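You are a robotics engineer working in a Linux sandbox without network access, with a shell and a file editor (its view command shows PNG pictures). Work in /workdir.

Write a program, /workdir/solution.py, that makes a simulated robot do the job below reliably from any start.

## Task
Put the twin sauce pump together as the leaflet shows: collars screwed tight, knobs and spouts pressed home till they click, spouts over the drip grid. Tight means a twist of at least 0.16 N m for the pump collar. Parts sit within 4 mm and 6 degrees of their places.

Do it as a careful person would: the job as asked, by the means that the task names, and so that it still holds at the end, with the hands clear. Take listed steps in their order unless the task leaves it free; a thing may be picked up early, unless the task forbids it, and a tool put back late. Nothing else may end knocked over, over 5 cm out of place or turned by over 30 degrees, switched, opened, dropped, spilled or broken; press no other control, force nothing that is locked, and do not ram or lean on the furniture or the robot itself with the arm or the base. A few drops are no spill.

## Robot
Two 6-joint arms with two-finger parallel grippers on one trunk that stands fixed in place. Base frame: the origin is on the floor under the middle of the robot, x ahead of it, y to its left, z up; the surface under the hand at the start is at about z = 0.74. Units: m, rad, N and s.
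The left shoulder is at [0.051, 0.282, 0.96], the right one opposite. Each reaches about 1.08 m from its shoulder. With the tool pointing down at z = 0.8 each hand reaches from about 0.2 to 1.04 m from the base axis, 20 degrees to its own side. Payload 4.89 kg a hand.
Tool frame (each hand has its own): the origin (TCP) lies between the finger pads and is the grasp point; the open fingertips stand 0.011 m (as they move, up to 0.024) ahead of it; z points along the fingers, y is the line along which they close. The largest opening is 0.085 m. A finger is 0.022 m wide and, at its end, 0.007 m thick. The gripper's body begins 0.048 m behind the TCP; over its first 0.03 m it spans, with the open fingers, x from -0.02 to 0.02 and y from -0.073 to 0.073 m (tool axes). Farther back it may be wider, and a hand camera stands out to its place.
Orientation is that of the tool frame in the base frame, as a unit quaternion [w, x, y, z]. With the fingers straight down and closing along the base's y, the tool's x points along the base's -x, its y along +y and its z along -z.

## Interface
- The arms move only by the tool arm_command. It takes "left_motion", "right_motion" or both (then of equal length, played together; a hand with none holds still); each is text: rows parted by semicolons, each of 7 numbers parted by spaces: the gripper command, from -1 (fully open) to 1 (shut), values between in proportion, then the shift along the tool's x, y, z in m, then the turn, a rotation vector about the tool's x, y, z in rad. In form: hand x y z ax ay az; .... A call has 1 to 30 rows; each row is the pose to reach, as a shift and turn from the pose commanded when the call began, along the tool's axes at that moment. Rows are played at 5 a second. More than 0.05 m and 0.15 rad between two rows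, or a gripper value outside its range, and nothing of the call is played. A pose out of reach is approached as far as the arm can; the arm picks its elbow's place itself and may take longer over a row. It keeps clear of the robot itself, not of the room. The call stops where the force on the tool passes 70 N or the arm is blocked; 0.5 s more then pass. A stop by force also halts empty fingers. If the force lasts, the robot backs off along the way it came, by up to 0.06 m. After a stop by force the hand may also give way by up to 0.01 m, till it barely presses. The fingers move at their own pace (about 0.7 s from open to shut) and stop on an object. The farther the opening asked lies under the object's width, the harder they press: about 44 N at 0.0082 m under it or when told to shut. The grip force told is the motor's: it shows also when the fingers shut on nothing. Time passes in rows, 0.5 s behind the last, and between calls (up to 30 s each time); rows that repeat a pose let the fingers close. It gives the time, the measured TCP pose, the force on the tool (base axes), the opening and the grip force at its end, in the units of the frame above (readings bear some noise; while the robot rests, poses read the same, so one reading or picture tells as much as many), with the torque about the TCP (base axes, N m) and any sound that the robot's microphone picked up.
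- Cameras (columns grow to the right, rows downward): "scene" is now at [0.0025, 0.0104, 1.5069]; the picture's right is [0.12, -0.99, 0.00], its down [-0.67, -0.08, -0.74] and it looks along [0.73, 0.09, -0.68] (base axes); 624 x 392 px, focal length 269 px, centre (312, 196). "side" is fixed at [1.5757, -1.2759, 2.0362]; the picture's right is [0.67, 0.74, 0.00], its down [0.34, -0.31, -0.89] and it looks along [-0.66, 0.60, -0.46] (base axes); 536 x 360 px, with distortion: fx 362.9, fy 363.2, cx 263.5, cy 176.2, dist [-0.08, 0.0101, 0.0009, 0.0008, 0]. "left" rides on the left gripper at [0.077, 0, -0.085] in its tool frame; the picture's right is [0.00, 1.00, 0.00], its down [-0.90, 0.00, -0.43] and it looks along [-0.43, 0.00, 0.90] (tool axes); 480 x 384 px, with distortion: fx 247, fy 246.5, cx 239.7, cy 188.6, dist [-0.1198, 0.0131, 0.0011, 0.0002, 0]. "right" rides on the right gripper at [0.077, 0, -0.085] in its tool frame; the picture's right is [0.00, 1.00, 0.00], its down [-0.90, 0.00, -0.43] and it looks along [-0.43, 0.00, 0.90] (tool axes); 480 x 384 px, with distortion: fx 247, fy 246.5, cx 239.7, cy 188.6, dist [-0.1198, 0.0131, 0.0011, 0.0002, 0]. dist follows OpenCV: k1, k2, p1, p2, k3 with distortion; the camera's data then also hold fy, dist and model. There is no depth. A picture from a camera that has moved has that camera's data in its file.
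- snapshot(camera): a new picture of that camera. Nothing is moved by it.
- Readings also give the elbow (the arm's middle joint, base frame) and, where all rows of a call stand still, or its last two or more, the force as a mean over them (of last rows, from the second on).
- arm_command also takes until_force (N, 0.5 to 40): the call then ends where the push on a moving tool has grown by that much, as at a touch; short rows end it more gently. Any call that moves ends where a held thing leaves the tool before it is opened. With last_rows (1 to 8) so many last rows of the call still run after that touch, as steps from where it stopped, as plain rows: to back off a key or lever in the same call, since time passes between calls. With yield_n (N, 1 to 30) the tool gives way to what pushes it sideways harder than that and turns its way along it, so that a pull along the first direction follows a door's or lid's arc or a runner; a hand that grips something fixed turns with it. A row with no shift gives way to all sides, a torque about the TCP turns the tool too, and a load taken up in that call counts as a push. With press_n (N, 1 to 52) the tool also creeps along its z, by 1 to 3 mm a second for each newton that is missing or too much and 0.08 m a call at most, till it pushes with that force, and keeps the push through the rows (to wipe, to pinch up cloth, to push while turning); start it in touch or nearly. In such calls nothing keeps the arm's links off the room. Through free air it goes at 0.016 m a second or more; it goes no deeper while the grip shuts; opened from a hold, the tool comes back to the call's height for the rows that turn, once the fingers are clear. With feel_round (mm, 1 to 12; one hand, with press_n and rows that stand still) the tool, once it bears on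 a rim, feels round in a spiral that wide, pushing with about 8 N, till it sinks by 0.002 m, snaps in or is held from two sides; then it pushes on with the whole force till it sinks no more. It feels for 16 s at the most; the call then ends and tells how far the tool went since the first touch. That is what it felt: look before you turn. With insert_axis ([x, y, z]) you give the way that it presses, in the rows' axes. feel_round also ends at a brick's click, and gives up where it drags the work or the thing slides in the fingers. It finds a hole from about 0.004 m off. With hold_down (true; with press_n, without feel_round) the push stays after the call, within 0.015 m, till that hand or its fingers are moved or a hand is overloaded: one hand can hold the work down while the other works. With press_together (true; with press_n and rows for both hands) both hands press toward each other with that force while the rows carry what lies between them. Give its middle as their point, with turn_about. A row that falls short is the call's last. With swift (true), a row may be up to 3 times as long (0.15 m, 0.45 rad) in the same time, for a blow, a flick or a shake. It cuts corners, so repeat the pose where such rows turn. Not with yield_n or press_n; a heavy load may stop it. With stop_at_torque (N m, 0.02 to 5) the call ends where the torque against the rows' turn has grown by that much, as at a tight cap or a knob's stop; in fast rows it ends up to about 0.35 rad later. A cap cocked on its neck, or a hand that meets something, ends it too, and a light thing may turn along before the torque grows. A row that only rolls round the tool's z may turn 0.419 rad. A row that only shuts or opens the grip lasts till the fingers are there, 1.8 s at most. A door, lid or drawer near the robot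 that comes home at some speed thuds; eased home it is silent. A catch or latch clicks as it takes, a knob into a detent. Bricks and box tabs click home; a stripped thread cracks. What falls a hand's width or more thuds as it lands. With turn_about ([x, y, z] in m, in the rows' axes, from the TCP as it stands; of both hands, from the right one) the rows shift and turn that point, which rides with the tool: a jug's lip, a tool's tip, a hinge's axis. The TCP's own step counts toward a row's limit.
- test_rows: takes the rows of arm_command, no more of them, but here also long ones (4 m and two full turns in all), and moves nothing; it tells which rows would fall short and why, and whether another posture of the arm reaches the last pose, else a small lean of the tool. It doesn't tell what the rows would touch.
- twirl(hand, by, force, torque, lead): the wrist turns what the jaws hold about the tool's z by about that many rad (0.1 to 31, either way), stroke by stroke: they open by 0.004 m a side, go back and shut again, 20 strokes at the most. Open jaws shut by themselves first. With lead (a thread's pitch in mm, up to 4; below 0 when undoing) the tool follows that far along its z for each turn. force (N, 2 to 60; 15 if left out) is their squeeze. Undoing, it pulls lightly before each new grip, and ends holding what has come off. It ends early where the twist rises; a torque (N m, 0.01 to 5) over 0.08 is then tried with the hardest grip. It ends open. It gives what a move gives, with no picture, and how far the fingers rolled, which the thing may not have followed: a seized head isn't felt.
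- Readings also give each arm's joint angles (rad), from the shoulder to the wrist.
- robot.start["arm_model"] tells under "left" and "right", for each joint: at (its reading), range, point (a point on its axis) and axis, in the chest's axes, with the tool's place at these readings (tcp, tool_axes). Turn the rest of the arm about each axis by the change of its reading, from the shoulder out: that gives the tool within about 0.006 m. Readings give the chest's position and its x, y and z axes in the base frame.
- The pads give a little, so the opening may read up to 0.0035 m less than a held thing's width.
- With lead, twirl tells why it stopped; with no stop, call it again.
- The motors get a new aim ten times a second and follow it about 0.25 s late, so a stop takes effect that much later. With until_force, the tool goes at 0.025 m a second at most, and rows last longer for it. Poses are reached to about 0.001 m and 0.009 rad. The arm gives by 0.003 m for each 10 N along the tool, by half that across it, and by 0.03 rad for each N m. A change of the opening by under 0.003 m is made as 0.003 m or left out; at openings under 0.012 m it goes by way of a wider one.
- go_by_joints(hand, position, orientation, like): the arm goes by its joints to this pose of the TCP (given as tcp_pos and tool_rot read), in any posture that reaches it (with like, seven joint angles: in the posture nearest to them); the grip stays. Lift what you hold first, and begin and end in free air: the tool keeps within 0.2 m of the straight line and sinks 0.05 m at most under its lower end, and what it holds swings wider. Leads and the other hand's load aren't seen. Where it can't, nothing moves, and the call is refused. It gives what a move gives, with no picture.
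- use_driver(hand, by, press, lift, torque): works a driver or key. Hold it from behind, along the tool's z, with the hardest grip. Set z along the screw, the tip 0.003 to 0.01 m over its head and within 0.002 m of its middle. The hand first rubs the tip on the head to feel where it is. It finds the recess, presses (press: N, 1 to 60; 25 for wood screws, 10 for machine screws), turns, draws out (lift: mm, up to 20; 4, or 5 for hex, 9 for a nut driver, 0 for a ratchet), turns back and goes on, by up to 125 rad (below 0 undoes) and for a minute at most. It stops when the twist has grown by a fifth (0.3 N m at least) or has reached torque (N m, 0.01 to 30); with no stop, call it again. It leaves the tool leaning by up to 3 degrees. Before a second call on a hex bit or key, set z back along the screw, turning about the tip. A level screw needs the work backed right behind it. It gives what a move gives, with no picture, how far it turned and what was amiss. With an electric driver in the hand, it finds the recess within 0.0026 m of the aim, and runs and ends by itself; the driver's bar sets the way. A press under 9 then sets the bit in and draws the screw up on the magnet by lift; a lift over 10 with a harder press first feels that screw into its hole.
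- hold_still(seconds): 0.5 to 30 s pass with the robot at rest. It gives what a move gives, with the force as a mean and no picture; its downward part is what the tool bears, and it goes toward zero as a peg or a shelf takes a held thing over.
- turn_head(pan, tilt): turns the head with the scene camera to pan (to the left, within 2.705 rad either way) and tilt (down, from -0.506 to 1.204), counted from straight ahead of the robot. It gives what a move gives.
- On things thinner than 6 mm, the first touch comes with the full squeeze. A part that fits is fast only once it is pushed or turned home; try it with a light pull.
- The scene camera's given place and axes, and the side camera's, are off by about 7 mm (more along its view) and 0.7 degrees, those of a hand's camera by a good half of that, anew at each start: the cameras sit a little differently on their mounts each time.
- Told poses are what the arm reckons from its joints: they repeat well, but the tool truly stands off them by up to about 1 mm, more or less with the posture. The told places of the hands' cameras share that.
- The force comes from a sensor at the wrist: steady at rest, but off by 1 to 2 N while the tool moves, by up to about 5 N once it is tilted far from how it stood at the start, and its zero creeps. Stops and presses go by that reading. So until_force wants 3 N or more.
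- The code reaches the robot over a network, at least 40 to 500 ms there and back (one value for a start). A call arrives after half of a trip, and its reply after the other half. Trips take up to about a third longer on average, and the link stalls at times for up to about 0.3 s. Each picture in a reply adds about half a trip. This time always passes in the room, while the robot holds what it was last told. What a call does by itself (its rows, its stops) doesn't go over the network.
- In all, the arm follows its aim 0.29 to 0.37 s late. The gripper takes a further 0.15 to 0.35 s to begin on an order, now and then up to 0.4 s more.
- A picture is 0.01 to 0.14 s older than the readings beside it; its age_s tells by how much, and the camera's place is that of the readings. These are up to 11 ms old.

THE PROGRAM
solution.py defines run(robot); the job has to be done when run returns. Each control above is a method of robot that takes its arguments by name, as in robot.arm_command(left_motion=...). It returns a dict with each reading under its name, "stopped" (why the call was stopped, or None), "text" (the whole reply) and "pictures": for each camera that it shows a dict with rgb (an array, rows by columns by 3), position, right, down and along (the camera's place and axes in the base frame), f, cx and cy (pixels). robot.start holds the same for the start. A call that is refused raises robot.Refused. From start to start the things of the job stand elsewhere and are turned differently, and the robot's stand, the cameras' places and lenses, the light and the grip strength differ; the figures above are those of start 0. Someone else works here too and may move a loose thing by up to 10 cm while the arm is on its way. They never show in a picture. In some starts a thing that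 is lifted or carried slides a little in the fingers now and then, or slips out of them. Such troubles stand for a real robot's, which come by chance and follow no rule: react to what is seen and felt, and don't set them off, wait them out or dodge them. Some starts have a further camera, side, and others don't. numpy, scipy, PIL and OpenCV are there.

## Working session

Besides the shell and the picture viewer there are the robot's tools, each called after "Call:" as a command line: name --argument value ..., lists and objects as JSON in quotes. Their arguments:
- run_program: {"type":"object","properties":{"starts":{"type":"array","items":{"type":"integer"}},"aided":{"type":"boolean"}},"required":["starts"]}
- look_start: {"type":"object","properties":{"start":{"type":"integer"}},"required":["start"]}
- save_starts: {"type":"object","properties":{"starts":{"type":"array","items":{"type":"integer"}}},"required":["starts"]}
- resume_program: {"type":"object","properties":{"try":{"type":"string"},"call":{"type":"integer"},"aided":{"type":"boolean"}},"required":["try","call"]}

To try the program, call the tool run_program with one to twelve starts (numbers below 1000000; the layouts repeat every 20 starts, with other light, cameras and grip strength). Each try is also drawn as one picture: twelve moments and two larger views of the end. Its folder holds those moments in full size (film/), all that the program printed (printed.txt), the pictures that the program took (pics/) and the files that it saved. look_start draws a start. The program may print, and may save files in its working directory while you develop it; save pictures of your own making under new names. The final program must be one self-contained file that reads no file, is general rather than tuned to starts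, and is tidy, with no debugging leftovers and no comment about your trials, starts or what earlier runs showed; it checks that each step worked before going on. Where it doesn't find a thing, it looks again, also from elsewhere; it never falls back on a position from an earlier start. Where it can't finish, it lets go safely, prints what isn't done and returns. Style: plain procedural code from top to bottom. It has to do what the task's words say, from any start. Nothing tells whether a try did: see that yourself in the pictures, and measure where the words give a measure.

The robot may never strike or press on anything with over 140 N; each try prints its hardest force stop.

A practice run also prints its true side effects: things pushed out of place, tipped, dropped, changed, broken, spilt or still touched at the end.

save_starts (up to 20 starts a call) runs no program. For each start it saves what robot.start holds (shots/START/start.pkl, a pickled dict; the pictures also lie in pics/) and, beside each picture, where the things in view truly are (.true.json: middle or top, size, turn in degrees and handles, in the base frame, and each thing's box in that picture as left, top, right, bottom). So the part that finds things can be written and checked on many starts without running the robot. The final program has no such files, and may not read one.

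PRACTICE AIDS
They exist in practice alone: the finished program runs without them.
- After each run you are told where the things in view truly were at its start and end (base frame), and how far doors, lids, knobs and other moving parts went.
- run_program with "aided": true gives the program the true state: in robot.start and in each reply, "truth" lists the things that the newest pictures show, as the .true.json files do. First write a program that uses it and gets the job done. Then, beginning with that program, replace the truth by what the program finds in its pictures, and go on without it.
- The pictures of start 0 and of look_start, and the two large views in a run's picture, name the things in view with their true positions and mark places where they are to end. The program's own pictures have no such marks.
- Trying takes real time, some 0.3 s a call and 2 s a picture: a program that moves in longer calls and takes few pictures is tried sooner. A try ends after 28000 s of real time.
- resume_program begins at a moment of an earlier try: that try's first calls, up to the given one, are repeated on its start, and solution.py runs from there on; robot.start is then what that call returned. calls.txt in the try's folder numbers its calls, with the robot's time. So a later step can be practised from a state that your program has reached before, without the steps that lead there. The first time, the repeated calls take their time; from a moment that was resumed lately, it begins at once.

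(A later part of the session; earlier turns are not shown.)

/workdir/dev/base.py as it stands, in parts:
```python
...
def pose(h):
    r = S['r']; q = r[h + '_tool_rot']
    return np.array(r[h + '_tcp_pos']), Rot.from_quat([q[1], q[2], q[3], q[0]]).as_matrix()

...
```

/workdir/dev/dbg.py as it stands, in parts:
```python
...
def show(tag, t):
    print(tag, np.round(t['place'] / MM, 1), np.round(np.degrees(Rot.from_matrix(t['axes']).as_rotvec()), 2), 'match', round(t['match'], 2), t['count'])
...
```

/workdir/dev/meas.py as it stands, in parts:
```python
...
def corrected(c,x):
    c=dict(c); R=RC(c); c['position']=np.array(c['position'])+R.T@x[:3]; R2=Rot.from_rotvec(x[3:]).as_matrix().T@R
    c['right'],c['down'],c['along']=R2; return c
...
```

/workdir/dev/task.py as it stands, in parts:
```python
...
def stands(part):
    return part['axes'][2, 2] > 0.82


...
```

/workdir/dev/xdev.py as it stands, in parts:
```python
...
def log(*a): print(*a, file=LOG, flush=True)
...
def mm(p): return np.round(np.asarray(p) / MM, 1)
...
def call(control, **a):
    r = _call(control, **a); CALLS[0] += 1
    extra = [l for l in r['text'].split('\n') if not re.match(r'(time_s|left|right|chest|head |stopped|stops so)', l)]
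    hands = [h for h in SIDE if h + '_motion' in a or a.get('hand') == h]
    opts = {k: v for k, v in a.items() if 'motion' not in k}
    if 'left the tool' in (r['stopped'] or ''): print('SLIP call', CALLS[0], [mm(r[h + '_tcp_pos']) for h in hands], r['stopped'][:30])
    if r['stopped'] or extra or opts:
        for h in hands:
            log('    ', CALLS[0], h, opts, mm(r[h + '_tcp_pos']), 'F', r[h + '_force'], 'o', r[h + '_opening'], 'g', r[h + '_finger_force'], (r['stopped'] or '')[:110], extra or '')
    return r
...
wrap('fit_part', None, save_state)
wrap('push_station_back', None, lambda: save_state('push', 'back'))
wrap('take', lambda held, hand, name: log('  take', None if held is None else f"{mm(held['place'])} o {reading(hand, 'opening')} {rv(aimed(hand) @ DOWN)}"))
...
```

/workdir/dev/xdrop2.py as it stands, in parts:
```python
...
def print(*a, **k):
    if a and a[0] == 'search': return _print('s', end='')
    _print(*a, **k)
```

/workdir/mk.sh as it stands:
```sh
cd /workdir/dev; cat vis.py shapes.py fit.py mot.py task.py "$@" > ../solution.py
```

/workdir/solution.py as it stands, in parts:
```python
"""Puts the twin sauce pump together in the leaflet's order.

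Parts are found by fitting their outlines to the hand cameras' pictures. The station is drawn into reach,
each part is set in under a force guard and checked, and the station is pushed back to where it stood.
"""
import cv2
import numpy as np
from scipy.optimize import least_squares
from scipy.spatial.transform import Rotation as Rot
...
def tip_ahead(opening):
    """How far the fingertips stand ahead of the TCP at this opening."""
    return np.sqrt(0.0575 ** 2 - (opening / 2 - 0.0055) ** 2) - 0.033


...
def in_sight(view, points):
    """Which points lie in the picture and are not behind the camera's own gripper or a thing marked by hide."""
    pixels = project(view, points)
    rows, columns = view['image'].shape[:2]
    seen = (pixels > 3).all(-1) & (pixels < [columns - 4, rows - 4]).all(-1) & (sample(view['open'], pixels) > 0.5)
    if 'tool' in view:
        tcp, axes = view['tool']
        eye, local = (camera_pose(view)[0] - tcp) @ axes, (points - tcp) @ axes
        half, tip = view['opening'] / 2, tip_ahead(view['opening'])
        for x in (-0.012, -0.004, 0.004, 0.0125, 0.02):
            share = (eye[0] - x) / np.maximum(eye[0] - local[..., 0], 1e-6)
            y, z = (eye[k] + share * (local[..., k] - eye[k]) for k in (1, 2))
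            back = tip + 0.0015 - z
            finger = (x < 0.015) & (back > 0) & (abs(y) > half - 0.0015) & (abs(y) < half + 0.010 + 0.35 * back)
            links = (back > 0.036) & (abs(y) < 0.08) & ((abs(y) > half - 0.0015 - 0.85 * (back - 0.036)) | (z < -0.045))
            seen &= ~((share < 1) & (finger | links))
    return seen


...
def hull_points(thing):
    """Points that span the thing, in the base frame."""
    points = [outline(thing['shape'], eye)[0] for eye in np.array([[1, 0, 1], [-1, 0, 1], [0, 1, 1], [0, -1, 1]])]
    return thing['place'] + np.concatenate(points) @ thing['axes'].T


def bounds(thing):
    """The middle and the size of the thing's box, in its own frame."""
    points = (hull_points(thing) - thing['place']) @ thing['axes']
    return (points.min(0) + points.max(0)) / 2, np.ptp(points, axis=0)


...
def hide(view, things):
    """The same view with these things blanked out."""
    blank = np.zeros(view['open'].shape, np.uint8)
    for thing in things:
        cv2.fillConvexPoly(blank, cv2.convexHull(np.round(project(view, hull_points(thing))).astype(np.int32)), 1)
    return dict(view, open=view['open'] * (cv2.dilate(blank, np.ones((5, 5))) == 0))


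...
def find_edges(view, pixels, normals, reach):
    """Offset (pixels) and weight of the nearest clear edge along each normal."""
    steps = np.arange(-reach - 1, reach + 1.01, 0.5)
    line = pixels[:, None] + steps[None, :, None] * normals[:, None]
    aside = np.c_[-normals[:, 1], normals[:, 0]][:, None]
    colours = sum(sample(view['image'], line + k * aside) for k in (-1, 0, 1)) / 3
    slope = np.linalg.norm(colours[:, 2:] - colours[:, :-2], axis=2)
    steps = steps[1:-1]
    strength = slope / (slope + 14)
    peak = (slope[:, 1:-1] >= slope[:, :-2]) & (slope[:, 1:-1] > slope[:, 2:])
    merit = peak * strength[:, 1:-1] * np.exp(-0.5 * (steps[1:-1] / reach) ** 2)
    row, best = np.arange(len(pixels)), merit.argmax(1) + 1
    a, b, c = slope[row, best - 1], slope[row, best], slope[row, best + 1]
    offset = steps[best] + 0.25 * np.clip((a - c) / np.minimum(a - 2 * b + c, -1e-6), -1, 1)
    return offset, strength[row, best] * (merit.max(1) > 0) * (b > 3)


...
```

```bash
cd /workdir/dev; mkdir -p ../bak/w8; cp vis.py shapes.py fit.py mot.py task.py ../bak/w8/
cat > vis.py <<'E'
"""Puts the twin sauce pump together in the leaflet's order.

Each hand surveys its tray and finds the parts by fitting their outlines to its camera's pictures. Both hands draw
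the station into reach, each part is set in under a force guard and checked, and the station is pushed back.

A "thing" is a dict: its shape (edges in mm), its paint (colours and where they show), its place (m) and axes in the
base frame, and the ways in which a fit is free to move it. A "view" is a picture with its camera's data.
"""
import cv2
import numpy as np
from scipy.optimize import least_squares
from scipy.spatial.transform import Rotation as Rot

MM = 0.001
UP = np.array([0.0, 0.0, 1.0])
SIDE = {'left': 1, 'right': -1}
OTHER = {'left': 'right', 'right': 'left'}


# ---------------------------------------------------------------- Cameras and outlines

# How far each camera is shifted and turned from its told pose.
MOUNT = {'left': np.zeros(6), 'right': np.zeros(6), 'scene': np.zeros(6)}


def turn(vector):
    """The rotation matrix of a rotation vector."""
    return Rot.from_rotvec(vector).as_matrix()


def tip_ahead(opening):
    """How far the fingertips stand ahead of the TCP at this opening."""
    return np.sqrt(0.0575 ** 2 - (opening / 2 - 0.0055) ** 2) - 0.033


def tool_pose(reply, hand):
    """The TCP's place and the tool's axes in a reply."""
    w, x, y, z = reply[hand + '_tool_rot']
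    return np.array(reply[hand + '_tcp_pos']), Rot.from_quat([x, y, z, w]).as_matrix()


def make_view(pic, camera, reply):
    """A view from a picture; that of a hand's camera also notes how the gripper stood."""
    view = dict(camera=camera, rgb=pic['rgb'], image=cv2.GaussianBlur(pic['rgb'].astype(np.float32), (0, 0), 0.7),
                place=np.array(pic['position'], float), axes=np.array([pic['right'], pic['down'], pic['along']], float),
                focal=np.array([pic['f'], pic.get('fy', pic['f'])]), centre=np.array([pic['cx'], pic['cy']]) - 0.5,
                dist=np.array(pic.get('dist', np.zeros(5)), float), open=np.ones(pic['rgb'].shape[:2], np.float32),
                maps={})
    if camera != 'scene':
        view['tool'], view['opening'] = tool_pose(reply, camera), reply[camera + '_opening']
    return view


def camera_pose(view, mount=None):
    """The camera's place and axes, corrected for how it sits on its mount."""
    mount = MOUNT[view['camera']] if mount is None else mount
    return view['place'] + mount[:3] @ view['axes'], turn(-mount[3:]) @ view['axes']


def project(view, points, mount=None):
    """The pixels at which points of the base frame show."""
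    place, axes = camera_pose(view, mount)
    q = (points - place) @ axes.T
    depth = np.maximum(q[..., 2], 0.01)
    x, y = np.clip(q[..., 0] / depth, -3, 3), np.clip(q[..., 1] / depth, -3, 3)
    k1, k2, p1, p2, _ = view['dist']
    r2 = x * x + y * y
    gain = 1 + k1 * r2 + k2 * r2 * r2
    bent = np.stack([x * gain + 2 * p1 * x * y + p2 * (r2 + 2 * x * x),
                     y * gain + p1 * (r2 + 2 * y * y) + 2 * p2 * x * y], -1)
    return bent * view['focal'] + view['centre']


def sample(image, pixels):
    """The image's values at these pixels."""
    flat = pixels.reshape(-1, pixels.shape[-2], 2).astype(np.float32)
    values = cv2.remap(image, flat, None, cv2.INTER_LINEAR, borderMode=cv2.BORDER_REPLICATE)
    return values.reshape(pixels.shape[:-1] + image.shape[2:])


def in_sight(view, points):
    """Which points lie in the picture and are not behind the camera's own gripper or a thing marked by hide."""
    pixels = project(view, points)
    rows, columns = view['image'].shape[:2]
    seen = (pixels > 3).all(-1) & (pixels < [columns - 4, rows - 4]).all(-1) & (sample(view['open'], pixels) > 0.5)
    if 'tool' in view:
        tcp, axes = view['tool']
        eye, local = (camera_pose(view)[0] - tcp) @ axes, (points - tcp) @ axes
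        half, tip = view['opening'] / 2, tip_ahead(view['opening'])
        for x in (-0.012, -0.004, 0.004, 0.0125, 0.02):
            share = (eye[0] - x) / np.maximum(eye[0] - local[..., 0], 1e-6)
            y, z = (eye[k] + share * (local[..., k] - eye[k]) for k in (1, 2))
            back = tip + 0.0015 - z
            finger = (x < 0.015) & (back > 0) & (abs(y) > half - 0.0015) & (abs(y) < half + 0.010 + 0.35 * back)
            gap = half - 0.0015 - 0.85 * (back - 0.036)
            links = (back > 0.036) & (abs(y) < 0.08) & ((abs(y) > gap) | (z < -0.045))
            seen &= ~((share < 1) & (finger | links))
    return seen


def circle_outline(eye, centre, radius, part):
    """Points and tangents of the part of a level circle that shows from the eye."""
    angle = np.linspace(0, 2 * np.pi, int(np.clip(radius * 3, 24, 56)), endpoint=False)
    out = np.c_[np.cos(angle), np.sin(angle), 0 * angle]
    points = centre + radius * out
    facing = ((eye - points) * out).sum(1) / np.linalg.norm(eye - points, axis=1)
    near, above = facing > 0.03, np.full(len(points), eye[2] > centre[2])
    keep = {'top': near | above, 'foot': near | ~above, 'far': facing < -0.03, 'upper': above, 'under': ~above}[part]
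    return points[keep], np.cross(UP, out)[keep]


def ball_outline(eye, centre, radius):
    """Points and tangents of a ball's rim as it shows from the eye."""
    distance = np.linalg.norm(eye - centre)
    sight = (eye - centre) / distance
    across = np.cross(sight, [0.36, 0.93, 0])
    across /= np.linalg.norm(across)
    angle = np.linspace(0, 2 * np.pi, 40, endpoint=False)[:, None]
    out = np.cos(angle) * across + np.sin(angle) * np.cross(sight, across)
    points = centre + radius * (out * np.sqrt(1 - (radius / distance) ** 2) + sight * radius / distance)
    return points, np.cross(sight, out)


def line_outline(eye, start, end, facing=None):
    """Points and tangents of a straight edge; none if it faces away from the eye."""
    way = np.subtract(end, start)
    length = np.linalg.norm(way)
    count = 0 if facing and (eye - start) @ facing <= 0 else int(np.clip(length / 2.5, 3, 30))
    return start + (np.arange(count)[:, None] + 0.5) / max(count, 1) * way, np.tile(way / length, (count, 1))


def tube_outline(eye, start, end, radius):
    """Points and tangents of the two flanks of a straight tube as they show from the eye."""
    points, tangents = line_outline(eye, start, end)
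    way = tangents[0]
    sight = eye - start - ((eye - start) @ way) * way
    distance = max(np.linalg.norm(sight), 1.01 * radius)
    lean = radius / distance
    side = radius * np.sqrt(1 - lean ** 2) * np.cross(way, sight / distance)
    return np.r_[points + side, points - side] + sight * lean ** 2, np.r_[tangents, tangents]


OUTLINES = {'circle': circle_outline, 'ball': ball_outline, 'line': line_outline, 'tube': tube_outline}


def outline(shape, eye):
    """Points and tangents (the thing's frame) of the shape's edges as they show from the eye."""
    points, tangents = zip(*[OUTLINES[kind](eye / MM, *size) for kind, *size in shape])
    return np.concatenate(points) * MM, np.concatenate(tangents)


def hull_points(thing):
    """Points that span the thing, in the base frame."""
    points = [outline(thing['shape'], eye)[0] for eye in np.array([[1, 0, 1], [-1, 0, 1], [0, 1, 1], [0, -1, 1]])]
    return thing['place'] + np.concatenate(points) @ thing['axes'].T


def bounds(thing):
    """The middle and the size of the thing's box, in its own frame."""
    points = (hull_points(thing) - thing['place']) @ thing['axes']
    return (points.min(0) + points.max(0)) / 2, np.ptp(points, axis=0)


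def middle_of(thing):
    """The middle of the thing's box, in the base frame."""
    points = hull_points(thing)
    return (points.min(0) + points.max(0)) / 2


def hide(view, things):
    """The same view with these things blanked out."""
    blank = np.zeros(view['open'].shape, np.uint8)
    for thing in things:
        cv2.fillConvexPoly(blank, cv2.convexHull(np.round(project(view, hull_points(thing))).astype(np.int32)), 1)
    return dict(view, open=view['open'] * (cv2.dilate(blank, np.ones((5, 5))) == 0))


def edge_samples(view, shape, place, axes):
    """The shape's visible edge points (the thing's frame), their pixels and their normals in the picture."""
    points, tangents = outline(shape, (camera_pose(view)[0] - place) @ axes)
    if len(points) == 0:
        return points, np.zeros((0, 2)), np.zeros((0, 2))
    world = place + points @ axes.T
    pixels = project(view, world)
    along = project(view, world + MM * tangents @ axes.T) - pixels
    along /= np.linalg.norm(along, axis=1, keepdims=True) + 1e-9
    seen = in_sight(view, world)
    return points[seen], pixels[seen], np.c_[along[:, 1], -along[:, 0]][seen]


def find_edges(view, pixels, normals, reach):
    """Offset (pixels) and weight of the nearest clear edge along each normal."""
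    steps = np.arange(-reach - 1, reach + 1.01, 0.5)
    line = pixels[:, None] + steps[None, :, None] * normals[:, None]
    aside = np.c_[-normals[:, 1], normals[:, 0]][:, None]
    colours = sum(sample(view['image'], line + k * aside) for k in (-1, 0, 1)) / 3
    slope = np.linalg.norm(colours[:, 2:] - colours[:, :-2], axis=2)
    steps = steps[1:-1]
    strength = slope / (slope + 14)
    peak = (slope[:, 1:-1] >= slope[:, :-2]) & (slope[:, 1:-1] > slope[:, 2:])
    merit = peak * strength[:, 1:-1] * np.exp(-0.5 * (steps[1:-1] / reach) ** 2)
    row, best = np.arange(len(pixels)), merit.argmax(1) + 1
    a, b, c = slope[row, best - 1], slope[row, best], slope[row, best + 1]
    offset = steps[best] + 0.25 * np.clip((a - c) / np.minimum(a - 2 * b + c, -1e-6), -1, 1)
    return offset, strength[row, best] * (merit.max(1) > 0) * (b > 3)
E
cat > shapes.py <<'E'


# ---------------------------------------------------------------- The shapes of the things, in mm

def circle(z, radius, part='top', at=(0, 0)):
    """A level circle: the top or foot of a wall, its far half, or a hole in an upper or under side."""
    return [('circle', (*at, z), radius, part)]


def pipe(radius, *corners):
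    """A tube that runs from corner to corner."""
    return [('tube', a, b, radius) for a, b in zip(corners, corners[1:])]


def wall(low, high, radius, at=(0, 0)):
    """An upright round wall."""
    return pipe(radius, (*at, low), (*at, high))


def lines(*corners, facing=None):
    """Straight edges; with facing, they show only from that side."""
    return [('line', a, b, facing) for a, b in zip(corners, corners[1:])]


def rectangle(x0, x1, y0, y1, z):
    """The four edges of a level rectangle."""
    return lines((x0, y0, z), (x1, y0, z), (x1, y1, z), (x0, y1, z), (x0, y0, z))


def sides(x, y, z, way=0):
    """The sides of a level rectangle with round corners: all, those that face the eye (way 1) or the others (-1)."""
    edges = []
    for sign in (1, -1):
        edges += lines((sign * x, 5 - y, z), (sign * x, y - 5, z), facing=way and (way * sign, 0, 0))
        edges += lines((5 - x, sign * y, z), (x - 5, sign * y, z), facing=way and (0, way * sign, 0))
    return edges


def sauce_edges(y):
    """The station's edges for the sauce on one side: its label, its spout socket and its sign slot."""
    label = [(-25.4, y + v, z) for v, z in ((-37.7, 88.4), (37.7, 88.4), (37.7, 111.1), (-37.7, 111.1), (-37.7, 88.4))]
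    socket = socket_edges((SOCKET, y))
    return lines(*label, facing=(-1, 0, 0)) + socket + rectangle(SLOT - 2.3, SLOT + 2.3, y - 25.8, y + 25.8, 146)


def socket_edges(at=(0, 0)):
    """The edges of a spout's socket."""
    return wall(137, 148, 10.3, at) + circle(134.5, 10.3, 'foot', at) + circle(150.3, 10.3, 'top', at)


def finger_edges(side):
    """The edges of an open finger that show in the hand's own camera, in the tool's frame."""
    pad, inner, outer = 42.6 * side, 44 * side, 49.2 * side
    return (lines((-10.8, pad, -13.5), (-10.8, pad, 7.5)) + lines((-8, pad, 10.5), (8, pad, 10.5))
            + lines((11, inner, -23), (11, inner, 4.5)) + lines((11, outer, -23), (11, outer, 0))
            + lines((11, inner, -26.7), (11, 48.6 * side, -26.7)))


# The parts, from the middle of the foot; x points away from the station's front.
SPOUT_BEND = (-49, 0, 76), (-56, 0, 72.5), (-60, 0, 65), (-60, 0, 55)
SPOUT_MOUTH = circle(55, 5.7, 'foot', (-60, 0))
SHAPES = {
    'pan': sides(27, 98.9, 19) + sides(25.7, 96.7, 4.8, -1) + sides(26.6, 98.6, 1.5, 1),
    'grid': rectangle(-23.5, 23.5, -95, 95, 12) + rectangle(-11, 11, -5.8, 5.8, 32),
    'cylinder': circle(88, 22.2) + circle(88, 17, 'upper') + circle(0, 18.5, 'foot') + wall(0, 50, 18.5),
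    'ball': [('ball', (0, 0, 12), 7.3)],
    'spring': circle(44, 14, 'far') + circle(1, 14, 'foot') + wall(2, 43, 14),
    'plunger': (circle(16, 14.7, 'far') + circle(0, 14.7, 'foot') + wall(0, 16, 14.7)
                + wall(28, 93, 5.9) + circle(95, 4.9)),
    'collar': circle(16, 27.9) + circle(0, 27.9, 'foot') + wall(0, 16, 27.9),
    'ring': circle(14, 11.8) + circle(0, 11.8, 'foot') + wall(0, 14, 11.8),
    'knob': circle(24, 15.1, 'upper') + circle(19.4, 18.9) + circle(11.4, 18.9, 'foot') + wall(11.4, 19.4, 18.9),
    'sign': (lines((-2, 24.7, 12), (-2, 24.7, 42), (-2, -24.7, 42), (-2, -24.7, 12))
             + lines((2, 24.7, 42), (2, -24.7, 42))),
    'spout': pipe(5.7, (0, 0, 38), (0, 0, 65), (-4, 0, 72.5), (-11, 0, 76), *SPOUT_BEND) + SPOUT_MOUTH,
}
# The colour of each part and where on it that colour shows.
SAUCE = {'left': 'red', 'right': 'yellow'}
PAINTS = {
    'pan': ('black', rectangle(-18, 18, -88, 88, 18)),
    'grid': ('metal', rectangle(-22, 22, -92, 92, 12)),
    'cylinder': ('white', circle(88, 19.8) + circle(12, 17, 'foot') + circle(45, 17, 'foot')),
    'ball': ('metal', [('ball', (0, 0, 12), 4.5)]),
    'spring': ('metal', circle(44, 13) + circle(2, 13, 'foot')),
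    'plunger': ('white', circle(16, 11.5, 'foot')),
    'collar': ('black', circle(16, 13) + circle(16, 24)),
    'ring': ('green', circle(14, 9.5)),
    'knob': ('sauce', circle(24, 6) + circle(20, 16)),
    'sign': ('sauce', lines((0, -22, 40), (0, 22, 40)) + lines((0, -22, 34), (0, 22, 34))),
    'spout': ('metal', lines((-10, 0, 77), (-52, 0, 77))),
}
# Further edges and colours that show on a part which has fallen. An edge that is given several times counts more.
FALLEN_EDGES = {
    'cylinder': wall(50, 82, 18.5),
    'grid': rectangle(-11, 11, -5.8, 5.8, 32) * 3,
    'spring': circle(44, 14, 'upper'),
    'collar': circle(16, 7, 'upper') + circle(0, 21, 'under') + circle(14, 7, 'under'),
    'ring': circle(14, 6.3, 'upper') + circle(0, 6.3, 'under'),
    'knob': circle(0, 12.3, 'foot') + circle(0, 6.3, 'under') + wall(0, 8, 12.3),
    'sign': lines((-2, 24.7, 12), (-2, 24.7, 0), (-2, -24.7, 0), (-2, -24.7, 12)),
    'spout': wall(3, 38, 5.8) + circle(0, 5.6, 'foot'),
}
LETTERING = lines((-2, -16, 28), (-2, 16, 28), facing=(-1, 0, 0)) + lines((2, -16, 28), (2, 16, 28), facing=(1, 0, 0))
FALLEN_PAINTS = {
    'spring': [('busy', circle(12, 8) + circle(22, 8) + circle(32, 8))],
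    'plunger': [('metal', lines((0, 0, 25), (0, 0, 90)))],
    'sign': [('busy', LETTERING * 2)],
    'spout': [('metal', lines((0, 0, 5), (0, 0, 60)))],
}
# A held spout as seen from the side; its two ends count most, as they tell how high it hangs.
SPOUT_RISER = wall(1, 45, 5.8) + circle(0, 5.6, 'foot') * 3
SPOUT_ARCH = pipe(5.7, (-16, 0, 76), *SPOUT_BEND) + SPOUT_MOUTH * 3

# The station, from the middle of its foot: how far back its seats lie, its edges and its labels.
NECK, SOCKET, SLOT, LEDGE = 50, -8, 96, -68
BODY = (lines((105, 130, 134.5), (-25, 130, 134.5), (-25, -130, 134.5), (105, -130, 134.5))
        + lines((-30, 129.5, 13), (-105, 129.5, 13), (-105, -129.5, 13), (-30, -129.5, 13))
        + sauce_edges(65) + sauce_edges(-65))
FRAME = lines((-97, 101.6, 19.5), (-39, 101.6, 19.5), (-39, -101.6, 19.5), (-97, -101.6, 19.5))
BORES = {hand: circle(147, 19.2, 'top', (NECK, 65 * side)) for hand, side in SIDE.items()}
LABELS = [(SAUCE[hand], lines((-25.4, 65 * side - 33, z), (-25.4, 65 * side + 33, z)))
          for hand, side in SIDE.items() for z in (91, 108.5)]

# A tray, the holders on it, and the heights (m) of the table and of the tray's floor.
TRAY = rectangle(-160, 160, -135, 135, 4)
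HOLDERS = {'ball': circle(5, 10), 'sign': rectangle(-6, 6, -29, 29, 10), 'spout': circle(33, 10)}
TABLE, TRAY_FLOOR = 0.740, 0.744
E
cat > fit.py <<'E'


# ---------------------------------------------------------------- Fitting shapes to pictures

def freedom(shifts=(0, 0, 0), twists=(0, 0, 0), lever=(0, 0, 0)):
    """The ways a thing may move in a fit, each scaled by its expected size; turns are about a point 'lever' off it."""
    ways = [np.r_[size * axis, 0, 0, 0] for size, axis in zip(shifts, np.eye(3)) if size]
    ways += [size * np.r_[np.cross(lever, axis), axis] for size, axis in zip(twists, np.eye(3)) if size]
    return np.array(ways).reshape(-1, 6)


def edge_slopes(view, thing, points, pixels, normals, with_mount):
    """How the edge points move along their normals with each freedom of the thing, and of the camera's mount."""
    arm = points @ thing['axes'].T
    world, mount, tiny = thing['place'] + arm, MOUNT[view['camera']], 1e-5
    moved = [project(view, world + tiny * way) for way in np.eye(3)]
    if with_mount:
        moved += [project(view, world, mount + tiny * way) for way in np.eye(6)]
    slopes = ((np.array(moved) - pixels) * normals).sum(2).T / tiny
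    return np.c_[slopes[:, :3], np.cross(arm, slopes[:, :3])] @ thing['free'].T, slopes[:, 3:]


def robust_step(slope, miss, weight, reach, state):
    """The change of the state that takes out the misses best, trusting large ones less and less."""
    step = np.zeros(len(state))
    for width in (1.0, 0.6, 0.4, 0.25, 0.25, 0.25):
        trust = (weight / 0.6) ** 2 / (1 + ((miss - slope @ step) / (width * reach)) ** 2) ** 2
        stiffness = slope.T @ (slope * trust[:, None]) + np.eye(len(state))
        step = np.linalg.solve(stiffness, slope.T @ (miss * trust) - state)
    return step


def refine(views, things, with_mount=False):
    """Move the things (and the camera's mount) until their outlines lie on the pictures' edges."""
    camera = views[0]['camera']
    spread = np.array([0.004] * 3 + [0.008] * 3)
    first = np.cumsum([0] + [len(thing['free']) for thing in things])
    state = np.r_[np.zeros(first[-1]), MOUNT[camera] / spread if with_mount else []]
    for reach in (3, 2, 1.5, 1.5):
        slopes, misses, weights = [np.zeros((0, len(state)))], [np.zeros(0)], [np.zeros(0)]
        for k, thing in enumerate(things):
            hits = [np.zeros(0)]
            for view in thing.get('views', views):
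                points, pixels, normals = edge_samples(view, thing['shape'], thing['place'], thing['axes'])
                if len(points) < 4:
                    continue
                offset, weight = find_edges(view, pixels, normals, reach)
                by_thing, by_mount = edge_slopes(view, thing, points, pixels, normals, with_mount)
                slope = np.zeros((len(points), len(state)))
                slope[:, first[k]:first[k + 1]] = by_thing
                if with_mount:
                    slope[:, -6:] = by_mount * spread
                slopes.append(slope)
                misses.append(offset)
                weights.append(weight)
                hits.append(weight * np.exp(-0.5 * (offset / 0.7) ** 2))
            hits = np.concatenate(hits)
            thing['count'], thing['match'] = len(hits), hits.sum() / max(len(hits), 12)
        step = robust_step(np.concatenate(slopes), np.concatenate(misses), np.concatenate(weights), reach, state)
        state += step
        for k, thing in enumerate(things):
            change = step[first[k]:first[k + 1]] @ thing['free']
            thing['place'], thing['axes'] = thing['place'] + change[:3], turn(change[3:]) @ thing['axes']
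        if with_mount:
            MOUNT[camera] = state[-6:] * spread


def edge_field(view, blur):
    """Products of the colour gradients, scaled so that faint and strong edges count much alike."""
    if blur not in view['maps']:
        image = cv2.GaussianBlur(view['rgb'].astype(np.float32), (0, 0), blur)
        gx, gy = (cv2.Sobel(image, -1, *order, scale=(0.5 + blur / 2) / 8) for order in ((1, 0), (0, 1)))
        xx, xy, yy = (gx * gx).sum(2), (gx * gy).sum(2), (gy * gy).sum(2)
        size = np.sqrt(xx + yy) + 1e-3
        view['maps'][blur] = np.dstack([xx - yy, 2 * xy]) / (size * (size + 12))[..., None]
    return view['maps'][blur]


def ramp(value, low, high):
    """Goes from 0 to 1 as the value goes from low to high."""
    return np.clip((value - low) / (high - low), 0, 1).astype(np.float32)


def colour_map(view, colour):
    """How surely each pixel has this colour, once the picture's colour cast is taken out; 'busy' is fine detail."""
    if colour not in view['maps']:
        logs = np.log(view['image'] + 8)
        tint, bright = logs[..., ::2] - logs[..., 1:2], view['image'].mean(2)
        for width in (0.3, 0.15, 0.1):
            some = tint[::4, ::4]
            tint = tint - np.median(some[np.linalg.norm(some, axis=2) < width], axis=0)
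        red, blue = tint[..., 0], tint[..., 1]
        grey = ramp(np.hypot(red, blue), 0.35, 0.15)
        relief = abs(logs - cv2.GaussianBlur(logs, (0, 0), 1.5)).mean(2)
        view['maps'].update(
            red=ramp(red, 0.25, 0.55),
            yellow=ramp(-blue, 0.2, 0.4) * ramp(red, -0.15, 0),
            green=ramp(-red, 0.15, 0.3) * ramp(-blue, 0.05, 0.2),
            blue=ramp(blue - red, 0.3, 0.5) * ramp(blue, 0.05, 0.15),
            black=grey * ramp(bright, 100, 65),
            white=grey * ramp(bright, 70, 115),
            metal=grey * ramp(bright, 35, 70),
            busy=ramp(cv2.GaussianBlur(relief, (0, 0), 2), 0.012, 0.04))
    return view['maps'][colour]


def rate(views, thing, changes, step):
    """Edge and colour agreement of the thing after each of the changes (rows of shift and turn), 'step' apart."""
    sums, counts = np.zeros((2, len(changes))), np.zeros(2)
    turns = turn(changes[:, 3:]).transpose(0, 2, 1)
    for view in views:
        pitch = step * view['focal'][0] / np.linalg.norm(thing['place'] - view['place'])
        for colour, shape in [(None, thing['shape'])] + thing['paint']:
            points, _, normals = edge_samples(view, shape, thing['place'], thing['axes'])
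            if len(points) == 0:
                continue
            every = len(points) // (30 if colour else 90) + 1
            pixels = project(view, thing['place'] + changes[:, None, :3] + points[::every] @ thing['axes'].T @ turns)
            if colour:
                values = sample(colour_map(view, colour), pixels)
            else:
                nx, ny = normals[::every].T
                field = edge_field(view, np.clip(round(pitch * 1.2) / 2, 1, 3))
                values = (sample(field, pixels) * np.c_[nx * nx - ny * ny, 2 * nx * ny]).sum(2)
            sums[int(bool(colour))] += (values * sample(view['open'], pixels)).mean(1) * len(points)
            counts[int(bool(colour))] += len(points)
    return sums / np.maximum(counts, [25, 8])[:, None]


def paint_agreement(views, thing):
    """How well the pictures show the thing's colours where it stands."""
    return rate(views, thing, np.zeros((1, 6)), 0)[1, 0] if thing['paint'] else 1


def spots(views, thing, ways, most):
    """The best few poses on a grid about the thing's pose; each way is a step (shift and turn) and a count."""
    steps = np.array([step for step, _ in ways])
    ranges = [np.arange(-count, count + 1) for _, count in ways]
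    grid = np.stack(np.meshgrid(*ranges, indexing='ij'), -1).reshape(-1, len(ways))
    edges, paint = rate(views, thing, grid @ steps, np.linalg.norm(steps[0, :3]))
    scores, found = (edges + 0.1) * (paint + 0.1), []
    while len(found) < most and scores.max() > -1:
        best = scores.argmax()
        change = grid[best] @ steps
        place, axes = thing['place'] + change[:3], turn(change[3:]) @ thing['axes']
        found.append(dict(thing, place=place, axes=axes, score=scores[best]))
        scores[abs(grid - grid[best]).max(1) <= 1] = -2
    return found


def best_fit(views, guesses, enough=1):
    """Refine each guess and return the one that agrees best with the pictures, in 'enough' edge points at least."""
    for guess in guesses:
        refine(views, [guess])
        guess['score'] = guess['match'] * paint_agreement(views, guess) * min(guess['count'] / enough, 1)
    return max(guesses, key=lambda guess: guess['score'])


def level_grid(span, step, swing=0.0, swing_step=0.04):
    """The ways of a search on one level: up to 'span' along x and y, and up to 'swing' about z."""
    count, turns = int(np.ceil(span / step)), int(np.ceil(swing / swing_step))
    return list(zip(freedom((step, step, 0), (0, 0, swing_step)), (count, count, turns)))


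def locate(views, thing, span, swing=0.0):
    """Search for the thing on its level, up to 'span' from its pose and turned by up to 'swing'."""
    if span <= 0.02:
        return best_fit(views, spots(views, thing, level_grid(span, max(span / 8, 0.001), swing, 0.02), 3))
    count = np.ceil(span / 0.044 - 0.5)
    offsets = 0.044 * np.arange(-count, count + 1)
    tiles = [dict(thing, place=thing['place'] + [x, y, 0]) for x in offsets for y in offsets]
    guesses = [spots(views, tile, level_grid(0.02, 0.004, swing, 0.06), 1)[0] for tile in tiles]
    guesses.sort(key=lambda guess: -guess['score'])
    fine = level_grid(0.006, 0.0015, min(swing, 0.04), 0.02)
    return best_fit(views, [spots(views, guess, fine, 1)[0] for guess in guesses[:6]])


def locate_freely(views, thing, ways_to_lie, spot):
    """Search for a thing that lies about the spot in one of these ways, on that level or a little above it."""
    corners, (middle, size) = (hull_points(thing) - thing['place']) @ thing['axes'], bounds(thing)
    coarse, guesses = list(zip(freedom((0.004, 0.004, 0.007)), (6, 6, 1))), []
    for axes in ways_to_lie:
        place = spot - axes @ middle * [1, 1, 0] + (0.007 - (corners @ axes[2]).min()) * UP
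        guesses += spots(views, dict(thing, place=place, axes=axes), coarse, 1)
    guesses.sort(key=lambda guess: -guess['score'])
    finer = []
    for k, guess in enumerate(guesses):
        if len(finer) == 24 or sum(np.allclose(guess['axes'][2], other['axes'][2]) for other in guesses[:k]) >= 5:
            continue
        lever = -guess['axes'] @ middle
        fine = list(zip(freedom([0.002] * 3, [min(0.006 / size.max(), 0.1)] * 3, lever), (1, 1, 1, 2, 2, 2)))
        guess['free'] = freedom([0.003] * 3, [0.1] * 3, lever)
        for _ in range(2):
            guess = spots(views, guess, fine, 1)[0]
        finer.append(guess)
    return best_fit(views, finer, 90)
E
cat > mot.py <<'E'


# ---------------------------------------------------------------- Moving the hands

# The tool's axes with the fingers down, the widest opening, and the longest stretch that is asked of an arm.
DOWN = np.diag([-1.0, 1.0, -1.0])
WIDE, ARM = 0.085, 0.806
# The robot and its last reply, the opening and the tool axes last asked of each hand, and the sounds heard.
STATE = {'robot': None, 'reply': None, 'opening': {'left': WIDE, 'right': WIDE}, 'aim': {}, 'heard': ''}


def call(control, **arguments):
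    """Call one of the robot's controls, and note its readings and what it has heard."""
    reply = STATE['reply'] = getattr(STATE['robot'], control)(**arguments)
    STATE['heard'] += ''.join(line for line in reply['text'].splitlines() if line.startswith('heard'))
    return reply


def look(camera):
    """A new view from this camera."""
    return make_view(STATE['robot'].snapshot(camera=camera)['pictures'][camera], camera, STATE['reply'])


def reading(hand, name):
    """One of the hand's last readings."""
    return np.array(STATE['reply'][hand + '_' + name])


def where(hand):
    """The TCP's place and the tool's axes as last measured."""
    return tool_pose(STATE['reply'], hand)


def aimed(hand):
    """The tool axes last commanded; the measured ones where a stop has made them uncertain."""
    measured = where(hand)[1]
    if hand not in STATE['aim'] or Rot.from_matrix(STATE['aim'][hand].T @ measured).magnitude() > 0.04:
        STATE['aim'][hand] = measured
    return STATE['aim'][hand]


def pointing(yaw=0.0, lean=0.0):
    """Tool axes with the fingers down, turned by yaw and leaning their tips away from the camera."""
    return turn(yaw * UP) @ turn([0, -lean, 0]) @ DOWN


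def yaw_of(axes):
    """How far the axes' y is turned about the vertical from the base's y."""
    return np.arctan2(-axes[0, 1], axes[1, 1])


def stretch(hand, place, axes):
    """Distance from shoulder to wrist that this tool pose needs; the arm is straight at 0.817 m."""
    start = STATE['robot'].start
    wrist = place - 0.242 * axes[:, 2] - (np.array(start['arm_model'][hand]['point'][0]) + start['chest position'])
    out = np.sqrt(max(wrist[0] ** 2 + wrist[1] ** 2 - 0.127 ** 2, 1e-6))
    heading = np.arctan2(wrist[1], wrist[0]) + SIDE[hand] * np.arctan2(0.127, out)
    ahead = np.array([np.cos(heading), np.sin(heading), 0])
    link = np.cross(axes[:, 2], np.cross(UP, ahead))
    link /= np.linalg.norm(link)
    return np.hypot(out - 0.1 * link @ ahead, wrist[2] - 0.1 * link[2])


def within_reach(hand, place, axes):
    """The place, or one nearer to the robot where the arm is too short for it."""
    for _ in range(30):
        place = place - [0.01 * (stretch(hand, place, axes) > ARM), 0, 0]
    return place


def play(rows, **options):
    """Play rows of shifts and turns, given per hand in base axes."""
    motions, aims = {}, {}
    for hand, steps in rows.items():
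        axes, steps = aimed(hand), np.array(steps, float)
        grip = np.clip(1 - 2 * STATE['opening'][hand] / WIDE, -1, 1)
        local = np.c_[steps[:, :3] @ axes, steps[:, 3:] @ axes]
        motions[hand + '_motion'] = '; '.join(' '.join(f'{value:.5f}' for value in (grip, *row)) for row in local)
        aims[hand] = turn(steps[-1, 3:]) @ axes
    reply = call('arm_command', **motions, **options)
    for hand, axes in aims.items():
        turned = np.any(np.abs(np.array(rows[hand])[:, 3:]) > 0.01)
        STATE['aim'][hand] = where(hand)[1] if reply['stopped'] and turned else axes
    return reply


def move_hands(goals, stride=0.035, rest=0, **options):
    """Straight moves that start and end softly; goals holds a place and axes (None: as they are) per hand."""
    for _ in range(6):
        ways, count = {}, 1
        for hand, (place, axes) in goals.items():
            way = place - where(hand)[0]
            twist = np.zeros(3) if axes is None else Rot.from_matrix(axes @ aimed(hand).T).as_rotvec()
            ways[hand] = np.r_[way, twist]
            count = int(np.ceil(max(count, np.linalg.norm(way) / stride, np.linalg.norm(twist) / 0.13)))
        paces = np.ones(count) if count < 3 else np.r_[0.35, 0.7, np.ones(count - 2), 0.7, 0.35]
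        shares = np.r_[np.cumsum(paces) / paces.sum(), np.ones(rest)]
        reply = play({hand: shares[:30, None] * way for hand, way in ways.items()}, **options)
        if len(shares) <= 30 or reply['stopped']:
            break
    return reply


def move(hand, place, axes=None, **options):
    """A straight move of one hand."""
    return move_hands({hand: (place, axes)}, **options)


def travel(hand, place, axes, height):
    """Go to the pose by way of this height; tells whether nothing stopped the hand."""
    for corner, facing in ((where(hand)[0], aimed(hand)), (place, axes)):
        corner = within_reach(hand, np.r_[corner[:2], max(height, corner[2])], facing)
        needed = min(np.linalg.norm(corner - where(hand)[0]), np.linalg.norm(corner - place)) > 0.003
        if needed and move(hand, corner, facing)['stopped']:
            return False
    return not move(hand, place, axes)['stopped']


def shift(hand, by, stride=0.01, **options):
    """Shift the commanded pose, whatever pushes on the tool."""
    count = int(np.clip(np.ceil(np.linalg.norm(by) / stride), 1, 30))
    return play({hand: np.arange(1, count + 1)[:, None] / count * np.r_[by, 0, 0, 0]}, **options)


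def settle(hand, goal, point):
    """Take out what is left of the arm's error, for a point that rides with the tool."""
    for gain in (1, 0.9, 0.7, 0.6, 0.6):
        here, axes = where(hand)
        miss = goal - here - axes @ point
        if np.linalg.norm(miss * [1, 1, 0.4]) < 0.0003:
            break
        shift(hand, gain * miss)


def set_jaws(opening, *hands):
    """Bring the fingers of these hands to this opening."""
    STATE['opening'].update(dict.fromkeys(hands, opening))
    play({hand: np.zeros((2, 6)) for hand in hands})


def feel_down(hand, by, stride=0.004):
    """Lower the tool gently; tells whether it has touched something."""
    return bool(shift(hand, -by * UP, stride=stride, until_force=5)['stopped'])


def press(hand, force, **options):
    """Push straight down with this force."""
    axes = aimed(hand)
    lean = {'insert_axis': (-UP @ axes).tolist()} if axes[2, 2] > -0.999 else {}
    play({hand: np.zeros((6, 6))}, press_n=force, **lean, **options)
E
grep -n "set_jaws\|lean_to_reach\|rest=\|on_table\|SOCKET_EDGES\|FINGERS\|refine(\|move(hand)\|settle(" task.py x*.py | grep -v "^xe\|^x12\|^xds\|^xneg" | cut -c1-150
```

```text
task.py:98:    fingers = dict(shape=FINGERS, paint=[], place=tcp, axes=axes, free=freedom((0.003, 0.003, 0.003)))
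task.py:99:    fingers = best_fit([blend], spots([blend], fingers, on_table(0.014, 0.001), 4))
task.py:105:    refine(views, marks + [fingers], (3, 2, 1.5, 1.5), with_mount=True)
task.py:177:        lean = lean_to_reach(hand, [socket + 0.06 * UP], yaw, 0.5)
task.py:280:    move(hand, place, rest=2)
task.py:327:        known += [dict(shape=SOCKET_EDGES, place=seat(own, 'spout', 0), axes=np.eye(3)) for own in SIDE]
task.py:465:    move(hand, np.r_[grip['place'][:2], where(hand)[0][2]], grip['axes'], rest=3)
task.py:474:        set_jaws(hand, max(grip['width'] - 0.014, 0))
task.py:476:        set_jaws(hand, grip['opening'])
task.py:525:    socket = dict(shape=SOCKET_EDGES, paint=[], place=on_station(station, SOCKET, 65 * side, 0), axes=np.eye(3), free=freedom((0.002, 0, 0
task.py:561:        settle(hand, seat(hand, name, entry + 10), held['place'])
task.py:574:    set_jaws(hand, min(float(reading(hand, 'opening')) + 0.009, WIDE))
task.py:645:    move(hand, seat(hand, 'knob', SEATS['knob'][2] + 24 + 12) + tip_ahead(0.012) * UP, pointing(), rest=4)
task.py:656:        set_jaws(hand, 0.024)
task.py:658:        set_jaws(hand, 0)
task.py:673:        move(hand, *fingertips_at(hand, *start, 55), rest=2)
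xpan.py:9:def settle(hand, goal, point=np.zeros(3)):
xpan.py:10:    _settle(hand, goal + OFFS() * (hand == 'left'), point)
```

```bash
cd /workdir/dev; cat > task.py <<'E'


# ---------------------------------------------------------------- The job

PER_SAUCE = ('cylinder', 'ball', 'spring', 'plunger', 'collar', 'ring', 'knob', 'sign', 'spout')
STEPS = [('left', 'pan'), ('right', 'grid')] + [(hand, name) for name in PER_SAUCE for hand in SIDE]
ROUND = ('cylinder', 'ball', 'spring', 'plunger', 'collar', 'ring', 'knob')
DROPPED_IN = ('cylinder', 'ball', 'spring')
ON_LEDGE = ('pan', 'grid')
MADE_FAST = ('collar', 'knob', 'spout')
# Where the fingertips take each part and how wide it is there, in mm.
GRIPS = {
    'pan': ((0, 98.5, 9), 3), 'grid': ((0, 0, 17), 12), 'cylinder': ((0, 0, 73), 44.4), 'ball': ((0, 0, 5.5), 19),
    'spring': ((0, 0, 26), 28), 'plunger': ((0, 0, 72), 12), 'collar': ((0, 0, 4), 56), 'ring': ((0, 0, 3), 24),
    'knob': ((0, 0, 7), 38), 'sign': ((0, 0, 23), 50), 'spout': ((-6, 0, 57), 12),
}
# How far back on the station each part goes, and its foot's height as it enters, as it is set in and in the end, in mm.
SEATS = {
    'pan': (LEDGE - 3, 21, 21, 14), 'grid': (LEDGE + 0.3, 34, 17, 17), 'cylinder': (NECK, 147, 76, 64),
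    'ball': (NECK, 152, 149, 68), 'spring': (NECK, 152, 129, 67.5), 'plunger': (NECK, 152, 112.5, 112.5),
    'collar': (NECK, 207.5, 146.5, 140), 'ring': (NECK, 207.5, 156, 156), 'knob': (NECK, 207.5, 199.7, 198.3),
    'sign': (SLOT, 147, 135, 135), 'spout': (SOCKET, 150.5, 136.9, 135),
}
# The yaws, pitches and rolls (degrees) in which a fallen part may lie.
ANY_YAW = range(0, 360, 15)
ATTITUDES = {
    **dict.fromkeys(('pan', 'grid'), (range(-90, 90, 5), (-20, 0, 20), range(-18, 19, 6))),
    **dict.fromkeys(('cylinder', 'plunger', 'collar', 'knob'), (ANY_YAW, range(0, 181, 15), [0])),
    **dict.fromkeys(('spring', 'ring'), (ANY_YAW, range(0, 91, 15), [0])),
    'ball': ([0], [0], [0]),
    'sign': (ANY_YAW, (0, 70, 90, 110), range(-75, 76, 25)),
    'spout': (ANY_YAW, (-20, 0, 20), (-110, -90, -70, 0, 70, 90, 110)),
}
# For a part that lies on its side: how far from its foot it is taken, and each turn about its axis with the width.
ALL_ROUND = np.arange(24) * np.pi / 12
WAISTS = {name: (height, [(spin, width) for spin in ALL_ROUND]) for name, height, width in (
    ('cylinder', 52, 37), ('spring', 22, 28), ('plunger', 34, 12),
    ('collar', 16, 56), ('ring', 15, 24), ('knob', 17, 38))}
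WAISTS['sign'] = 24, [(0, 50), (np.pi, 50), (np.pi / 2, 4), (-np.pi / 2, 4)]
WAISTS['spout'] = 45, [(np.pi / 2, 12), (-np.pi / 2, 12)]
# A height that clears everything on the table, and the most that a hand may lean over the station.
CLEAR, LEVEL = 0.99, 1.4
# What has been seen and done so far. Each hand keeps its own fit of the station, as its camera has errors of its own.
WORLD = {'tray': {}, 'station': {}, 'parts': {}, 'holders': [], 'fitted': [], 'overviews': {}, 'floors': {},
         'blocked': []}


class Stuck(Exception):
    """A step that could not be done."""


def swing_of(name, swing):
    """The turn about the vertical that is worth searching for this part: none if it is round."""
    return 0.0 if name in ROUND else swing


def new_part(hand, name, place, axes=np.eye(3)):
    """The part as a thing that stands upright."""
    colour, patches = PAINTS[name]
    return dict(name=name, shape=SHAPES[name], paint=[(SAUCE[hand] if colour == 'sauce' else colour, patches)],
                place=place, axes=axes, free=freedom((0.01, 0.01, 0.0003), (0, 0, swing_of(name, 0.1))))


def fallen_part(hand, name):
    """The part as a thing that may show any of its sides."""
    part = new_part(hand, name, np.zeros(3))
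    part['shape'] = part['shape'] + FALLEN_EDGES.get(name, [])
    part['paint'] = part['paint'] + FALLEN_PAINTS.get(name, [])
    return part


def stands(part):
    """Whether the part is upright, or nearly."""
    return part['axes'][2, 2] > 0.82


def park(hand):
    """Open the hand and bring it to its own side, clear of the work."""
    STATE['opening'][hand] = WIDE
    travel(hand, WORLD['tray'][hand]['place'] + [-0.22, 0.17 * SIDE[hand], 0.28], pointing(), CLEAR)


# ---------------------------------------------------------------- Finding the trays and the parts on them

def find_trays():
    """Find the two blue trays with the head camera, turning the head if they don't show."""
    x, y = np.meshgrid(np.arange(0.3, 1.3, 0.005), np.arange(-0.9, 0.9, 0.005), indexing='ij')
    points = np.dstack([x, y, np.full_like(x, TRAY_FLOOR)])
    for pan, tilt in ((0, 0.75), (0.3, 0.6), (-0.3, 0.9)):
        call('turn_head', pan=pan, tilt=tilt)
        view = look('scene')
        blue = sample(colour_map(view, 'blue'), project(view, points)) * in_sight(view, points)
        score = 3 * cv2.blur(blue, (55, 63)) - 2.25 * cv2.blur(blue, (67, 75))
        for hand, side in SIDE.items():
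            own = score * (side * y > 0)
            if own.max() > 0.35:
                WORLD['tray'][hand] = dict(shape=TRAY, paint=[], place=points.reshape(-1, 3)[own.argmax()],
                                           axes=np.eye(3), free=freedom((0.01, 0.01, 0), (0, 0, 0.1)))
        if len(WORLD['tray']) == 2:
            return
    raise Stuck('the trays are not in sight')


def mount_from_marks(hand, views, marks):
    """A first guess at the camera's mount, such that the marks agree between the views; tells whether there is one."""
    sights = []
    for k, mark in enumerate(marks):
        middle = (hull_points(mark) - mark['place']).mean(0) * UP
        for view in views:
            seen = locate([view], mark, 0.02)
            if seen['score'] > 0.25 and seen['count'] > 30:
                sights.append((k, view, middle, project(view, seen['place'] + middle)))
    if len(sights) < 12:
        return False

    def places(state):
        return [mark['place'] + [x, y, 0] for mark, (x, y) in zip(marks, state[6:].reshape(-1, 2) * MM)]

    def misses(state):
        feet = places(state)
        errors = [project(view, feet[k] + middle, state[:6] * MM) - pixel for k, view, middle, pixel in sights]
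        return np.concatenate(errors + [0.03 * state])

    best = least_squares(misses, np.zeros(6 + 2 * len(marks)), loss='cauchy').x
    MOUNT[hand] = best[:6] * MM
    for mark, place in zip(marks, places(best)):
        mark['place'] = place
    return True


def calibrate(hand, views):
    """Work out how the hand's camera sits on its mount, from the round parts and its own fingers in several views."""
    marks = [locate(views[:1], new_part(hand, name, WORLD['tray'][hand]['place']), 0.15)
             for name in ('cylinder', 'plunger', 'collar', 'ring', 'knob')]
    marks = [mark for mark in marks if mark['score'] > 0.25]
    if not mount_from_marks(hand, views, marks):
        return False
    blend = dict(views[0], maps={}, **{key: np.mean([view[key] for view in views], 0) for key in ('rgb', 'image')})
    tcp, axes = blend.pop('tool')
    fingers = dict(shape=finger_edges(1) + finger_edges(-1), paint=[], place=tcp, axes=axes, free=freedom([0.003] * 3))
    fingers = best_fit([blend], spots([blend], fingers, level_grid(0.014, 0.001), 4))
    off = fingers['place'] - tcp
    MOUNT[hand] = MOUNT[hand] - np.r_[blend['axes'] @ off, 0, 0, 0]
    for mark in marks:
        mark['place'] = mark['place'] - off * [1, 1, 0]
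    fingers.update(place=tcp, free=freedom(), views=[blend] * len(views))
    refine(views, marks + [fingers], with_mount=True)
    return fingers['match'] > 0.4 and np.median([mark['match'] for mark in marks]) > 0.3


def survey(hand):
    """Look at the hand's tray from several sides and note where its parts stand."""
    for aside in (0, 0.02, -0.02):
        views = []
        for x, y, z, lean in ((-0.02, 0, 0.28, 0), (0.02, 0.07, 0.18, 0), (0.02, -0.07, 0.18, 0), (0.03, 0, 0.14, 0),
                              (-0.12, 0, 0.14, 0.35)):
            move(hand, WORLD['tray'][hand]['place'] + [x, y + aside, z], pointing(0, lean))
            views.append(look(hand))
        if calibrate(hand, views):
            break
    else:
        raise Stuck(f'the parts on the {hand} tray are not recognised')
    tray = dict(WORLD['tray'][hand], paint=[('blue', rectangle(-150, 150, -126, 126, 0))])
    tray = WORLD['tray'][hand] = locate(views, tray, 0.03, 0.12)
    for name in ('grid', 'pan', 'cylinder', 'collar', 'knob', 'ring', 'sign', 'plunger', 'spout', 'spring', 'ball'):
        if (hand, name) in STEPS:
            part = locate(views, new_part(hand, name, tray['place'], tray['axes']), 0.15, swing_of(name, 0.12))
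            WORLD['parts'][hand, name] = part
            views = [hide(view, [part]) for view in views]
            if name in HOLDERS:
                WORLD['holders'].append(dict(part, shape=HOLDERS[name]))
    park(hand)


def gap_between_trays():
    """The point on the table halfway between the trays."""
    return (WORLD['tray']['left']['place'] + WORLD['tray']['right']['place']) / 2 * [1, 1, 0] + TABLE * UP


def trespass(hand, place):
    """How far the place lies inside the room that is kept for the other arm."""
    return SIDE[hand] * (gap_between_trays()[1] - place[1]) - 0.25


# ---------------------------------------------------------------- The station

def on_station(station, u, v, z):
    """The point u to the back, v to the left and z up (mm) from the middle of the station's foot."""
    return station['place'] + station['axes'] @ np.array([u, v, z]) * MM


def seat(hand, name, height):
    """The point at this height (mm) on the axis of the part's seat."""
    return on_station(WORLD['station'][hand], SEATS[name][0], 0 if name in ON_LEDGE else 65 * SIDE[hand], height)


def seated_part(hand, name):
    """The part as it is to sit in the end."""
    return new_part(hand, name, seat(hand, name, SEATS[name][3]), WORLD['station'][hand]['axes'])


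def station_edges():
    """The station's edges that no fitted part covers."""
    frame = [] if ('left', 'pan') in WORLD['fitted'] else FRAME
    return BODY + frame + [edge for hand in SIDE for edge in BORES[hand] if (hand, 'cylinder') not in WORLD['fitted']]


def find_station(hand, near):
    """Search for the station about this place, then fit it from close by."""
    guess = dict(shape=station_edges(), paint=LABELS, place=near, axes=np.eye(3),
                 free=freedom((0.01, 0.01, 0.001), (0, 0, 0.1)))
    for aside in (0, 0.08, -0.08):
        travel(hand, near + [-0.22, aside, 0.27], pointing(0, 0.3), 1.0)
        station = locate([look(hand)], guess, 0.15, 0.3)
        if station['score'] > 0.2:
            travel(hand, on_station(station, -110, 40 * SIDE[hand], 260), pointing(0, 0.35), 1.0)
            station = locate([look(hand)], station, 0.008, 0.02)
            if station['score'] > 0.2:
                return station
    raise Stuck('the station is not in sight')


def refit_station(hand, view):
    """The station as it shows in this view, close to where the hand has last seen it."""
    return locate([view], dict(WORLD['station'][hand], shape=station_edges(), paint=[]), 0.004, 0.02)


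def working_place():
    """The place between the trays, as far off as may be, where both hands reach all over the station."""
    place = gap_between_trays()
    while any(stretch(hand, place + [SLOT * MM, 0.065 * SIDE[hand], 0.215], pointing()) > 0.8 for hand in SIDE):
        place[0] -= 0.002
    return place


def socket_grip(hand):
    """The pose in which the hand takes the spout socket on its side, leaning as far as its reach demands."""
    socket = seat(hand, 'spout', 134.5)
    yaw = yaw_of(WORLD['station'][hand]['axes']) - 0.6 * SIDE[hand]
    for lean in np.arange(0.5, 1.11, 0.05):
        axes = pointing(yaw, lean)
        if stretch(hand, socket + 0.06 * UP, axes) < ARM:
            tips = socket + (0.002 + 0.011 * np.sin(lean)) * UP + turn(yaw * UP) @ [0.005, 0, 0]
            return tips - tip_ahead(0.02) * axes[:, 2], axes
    raise Stuck('the station is out of reach')


def draw_station(goal):
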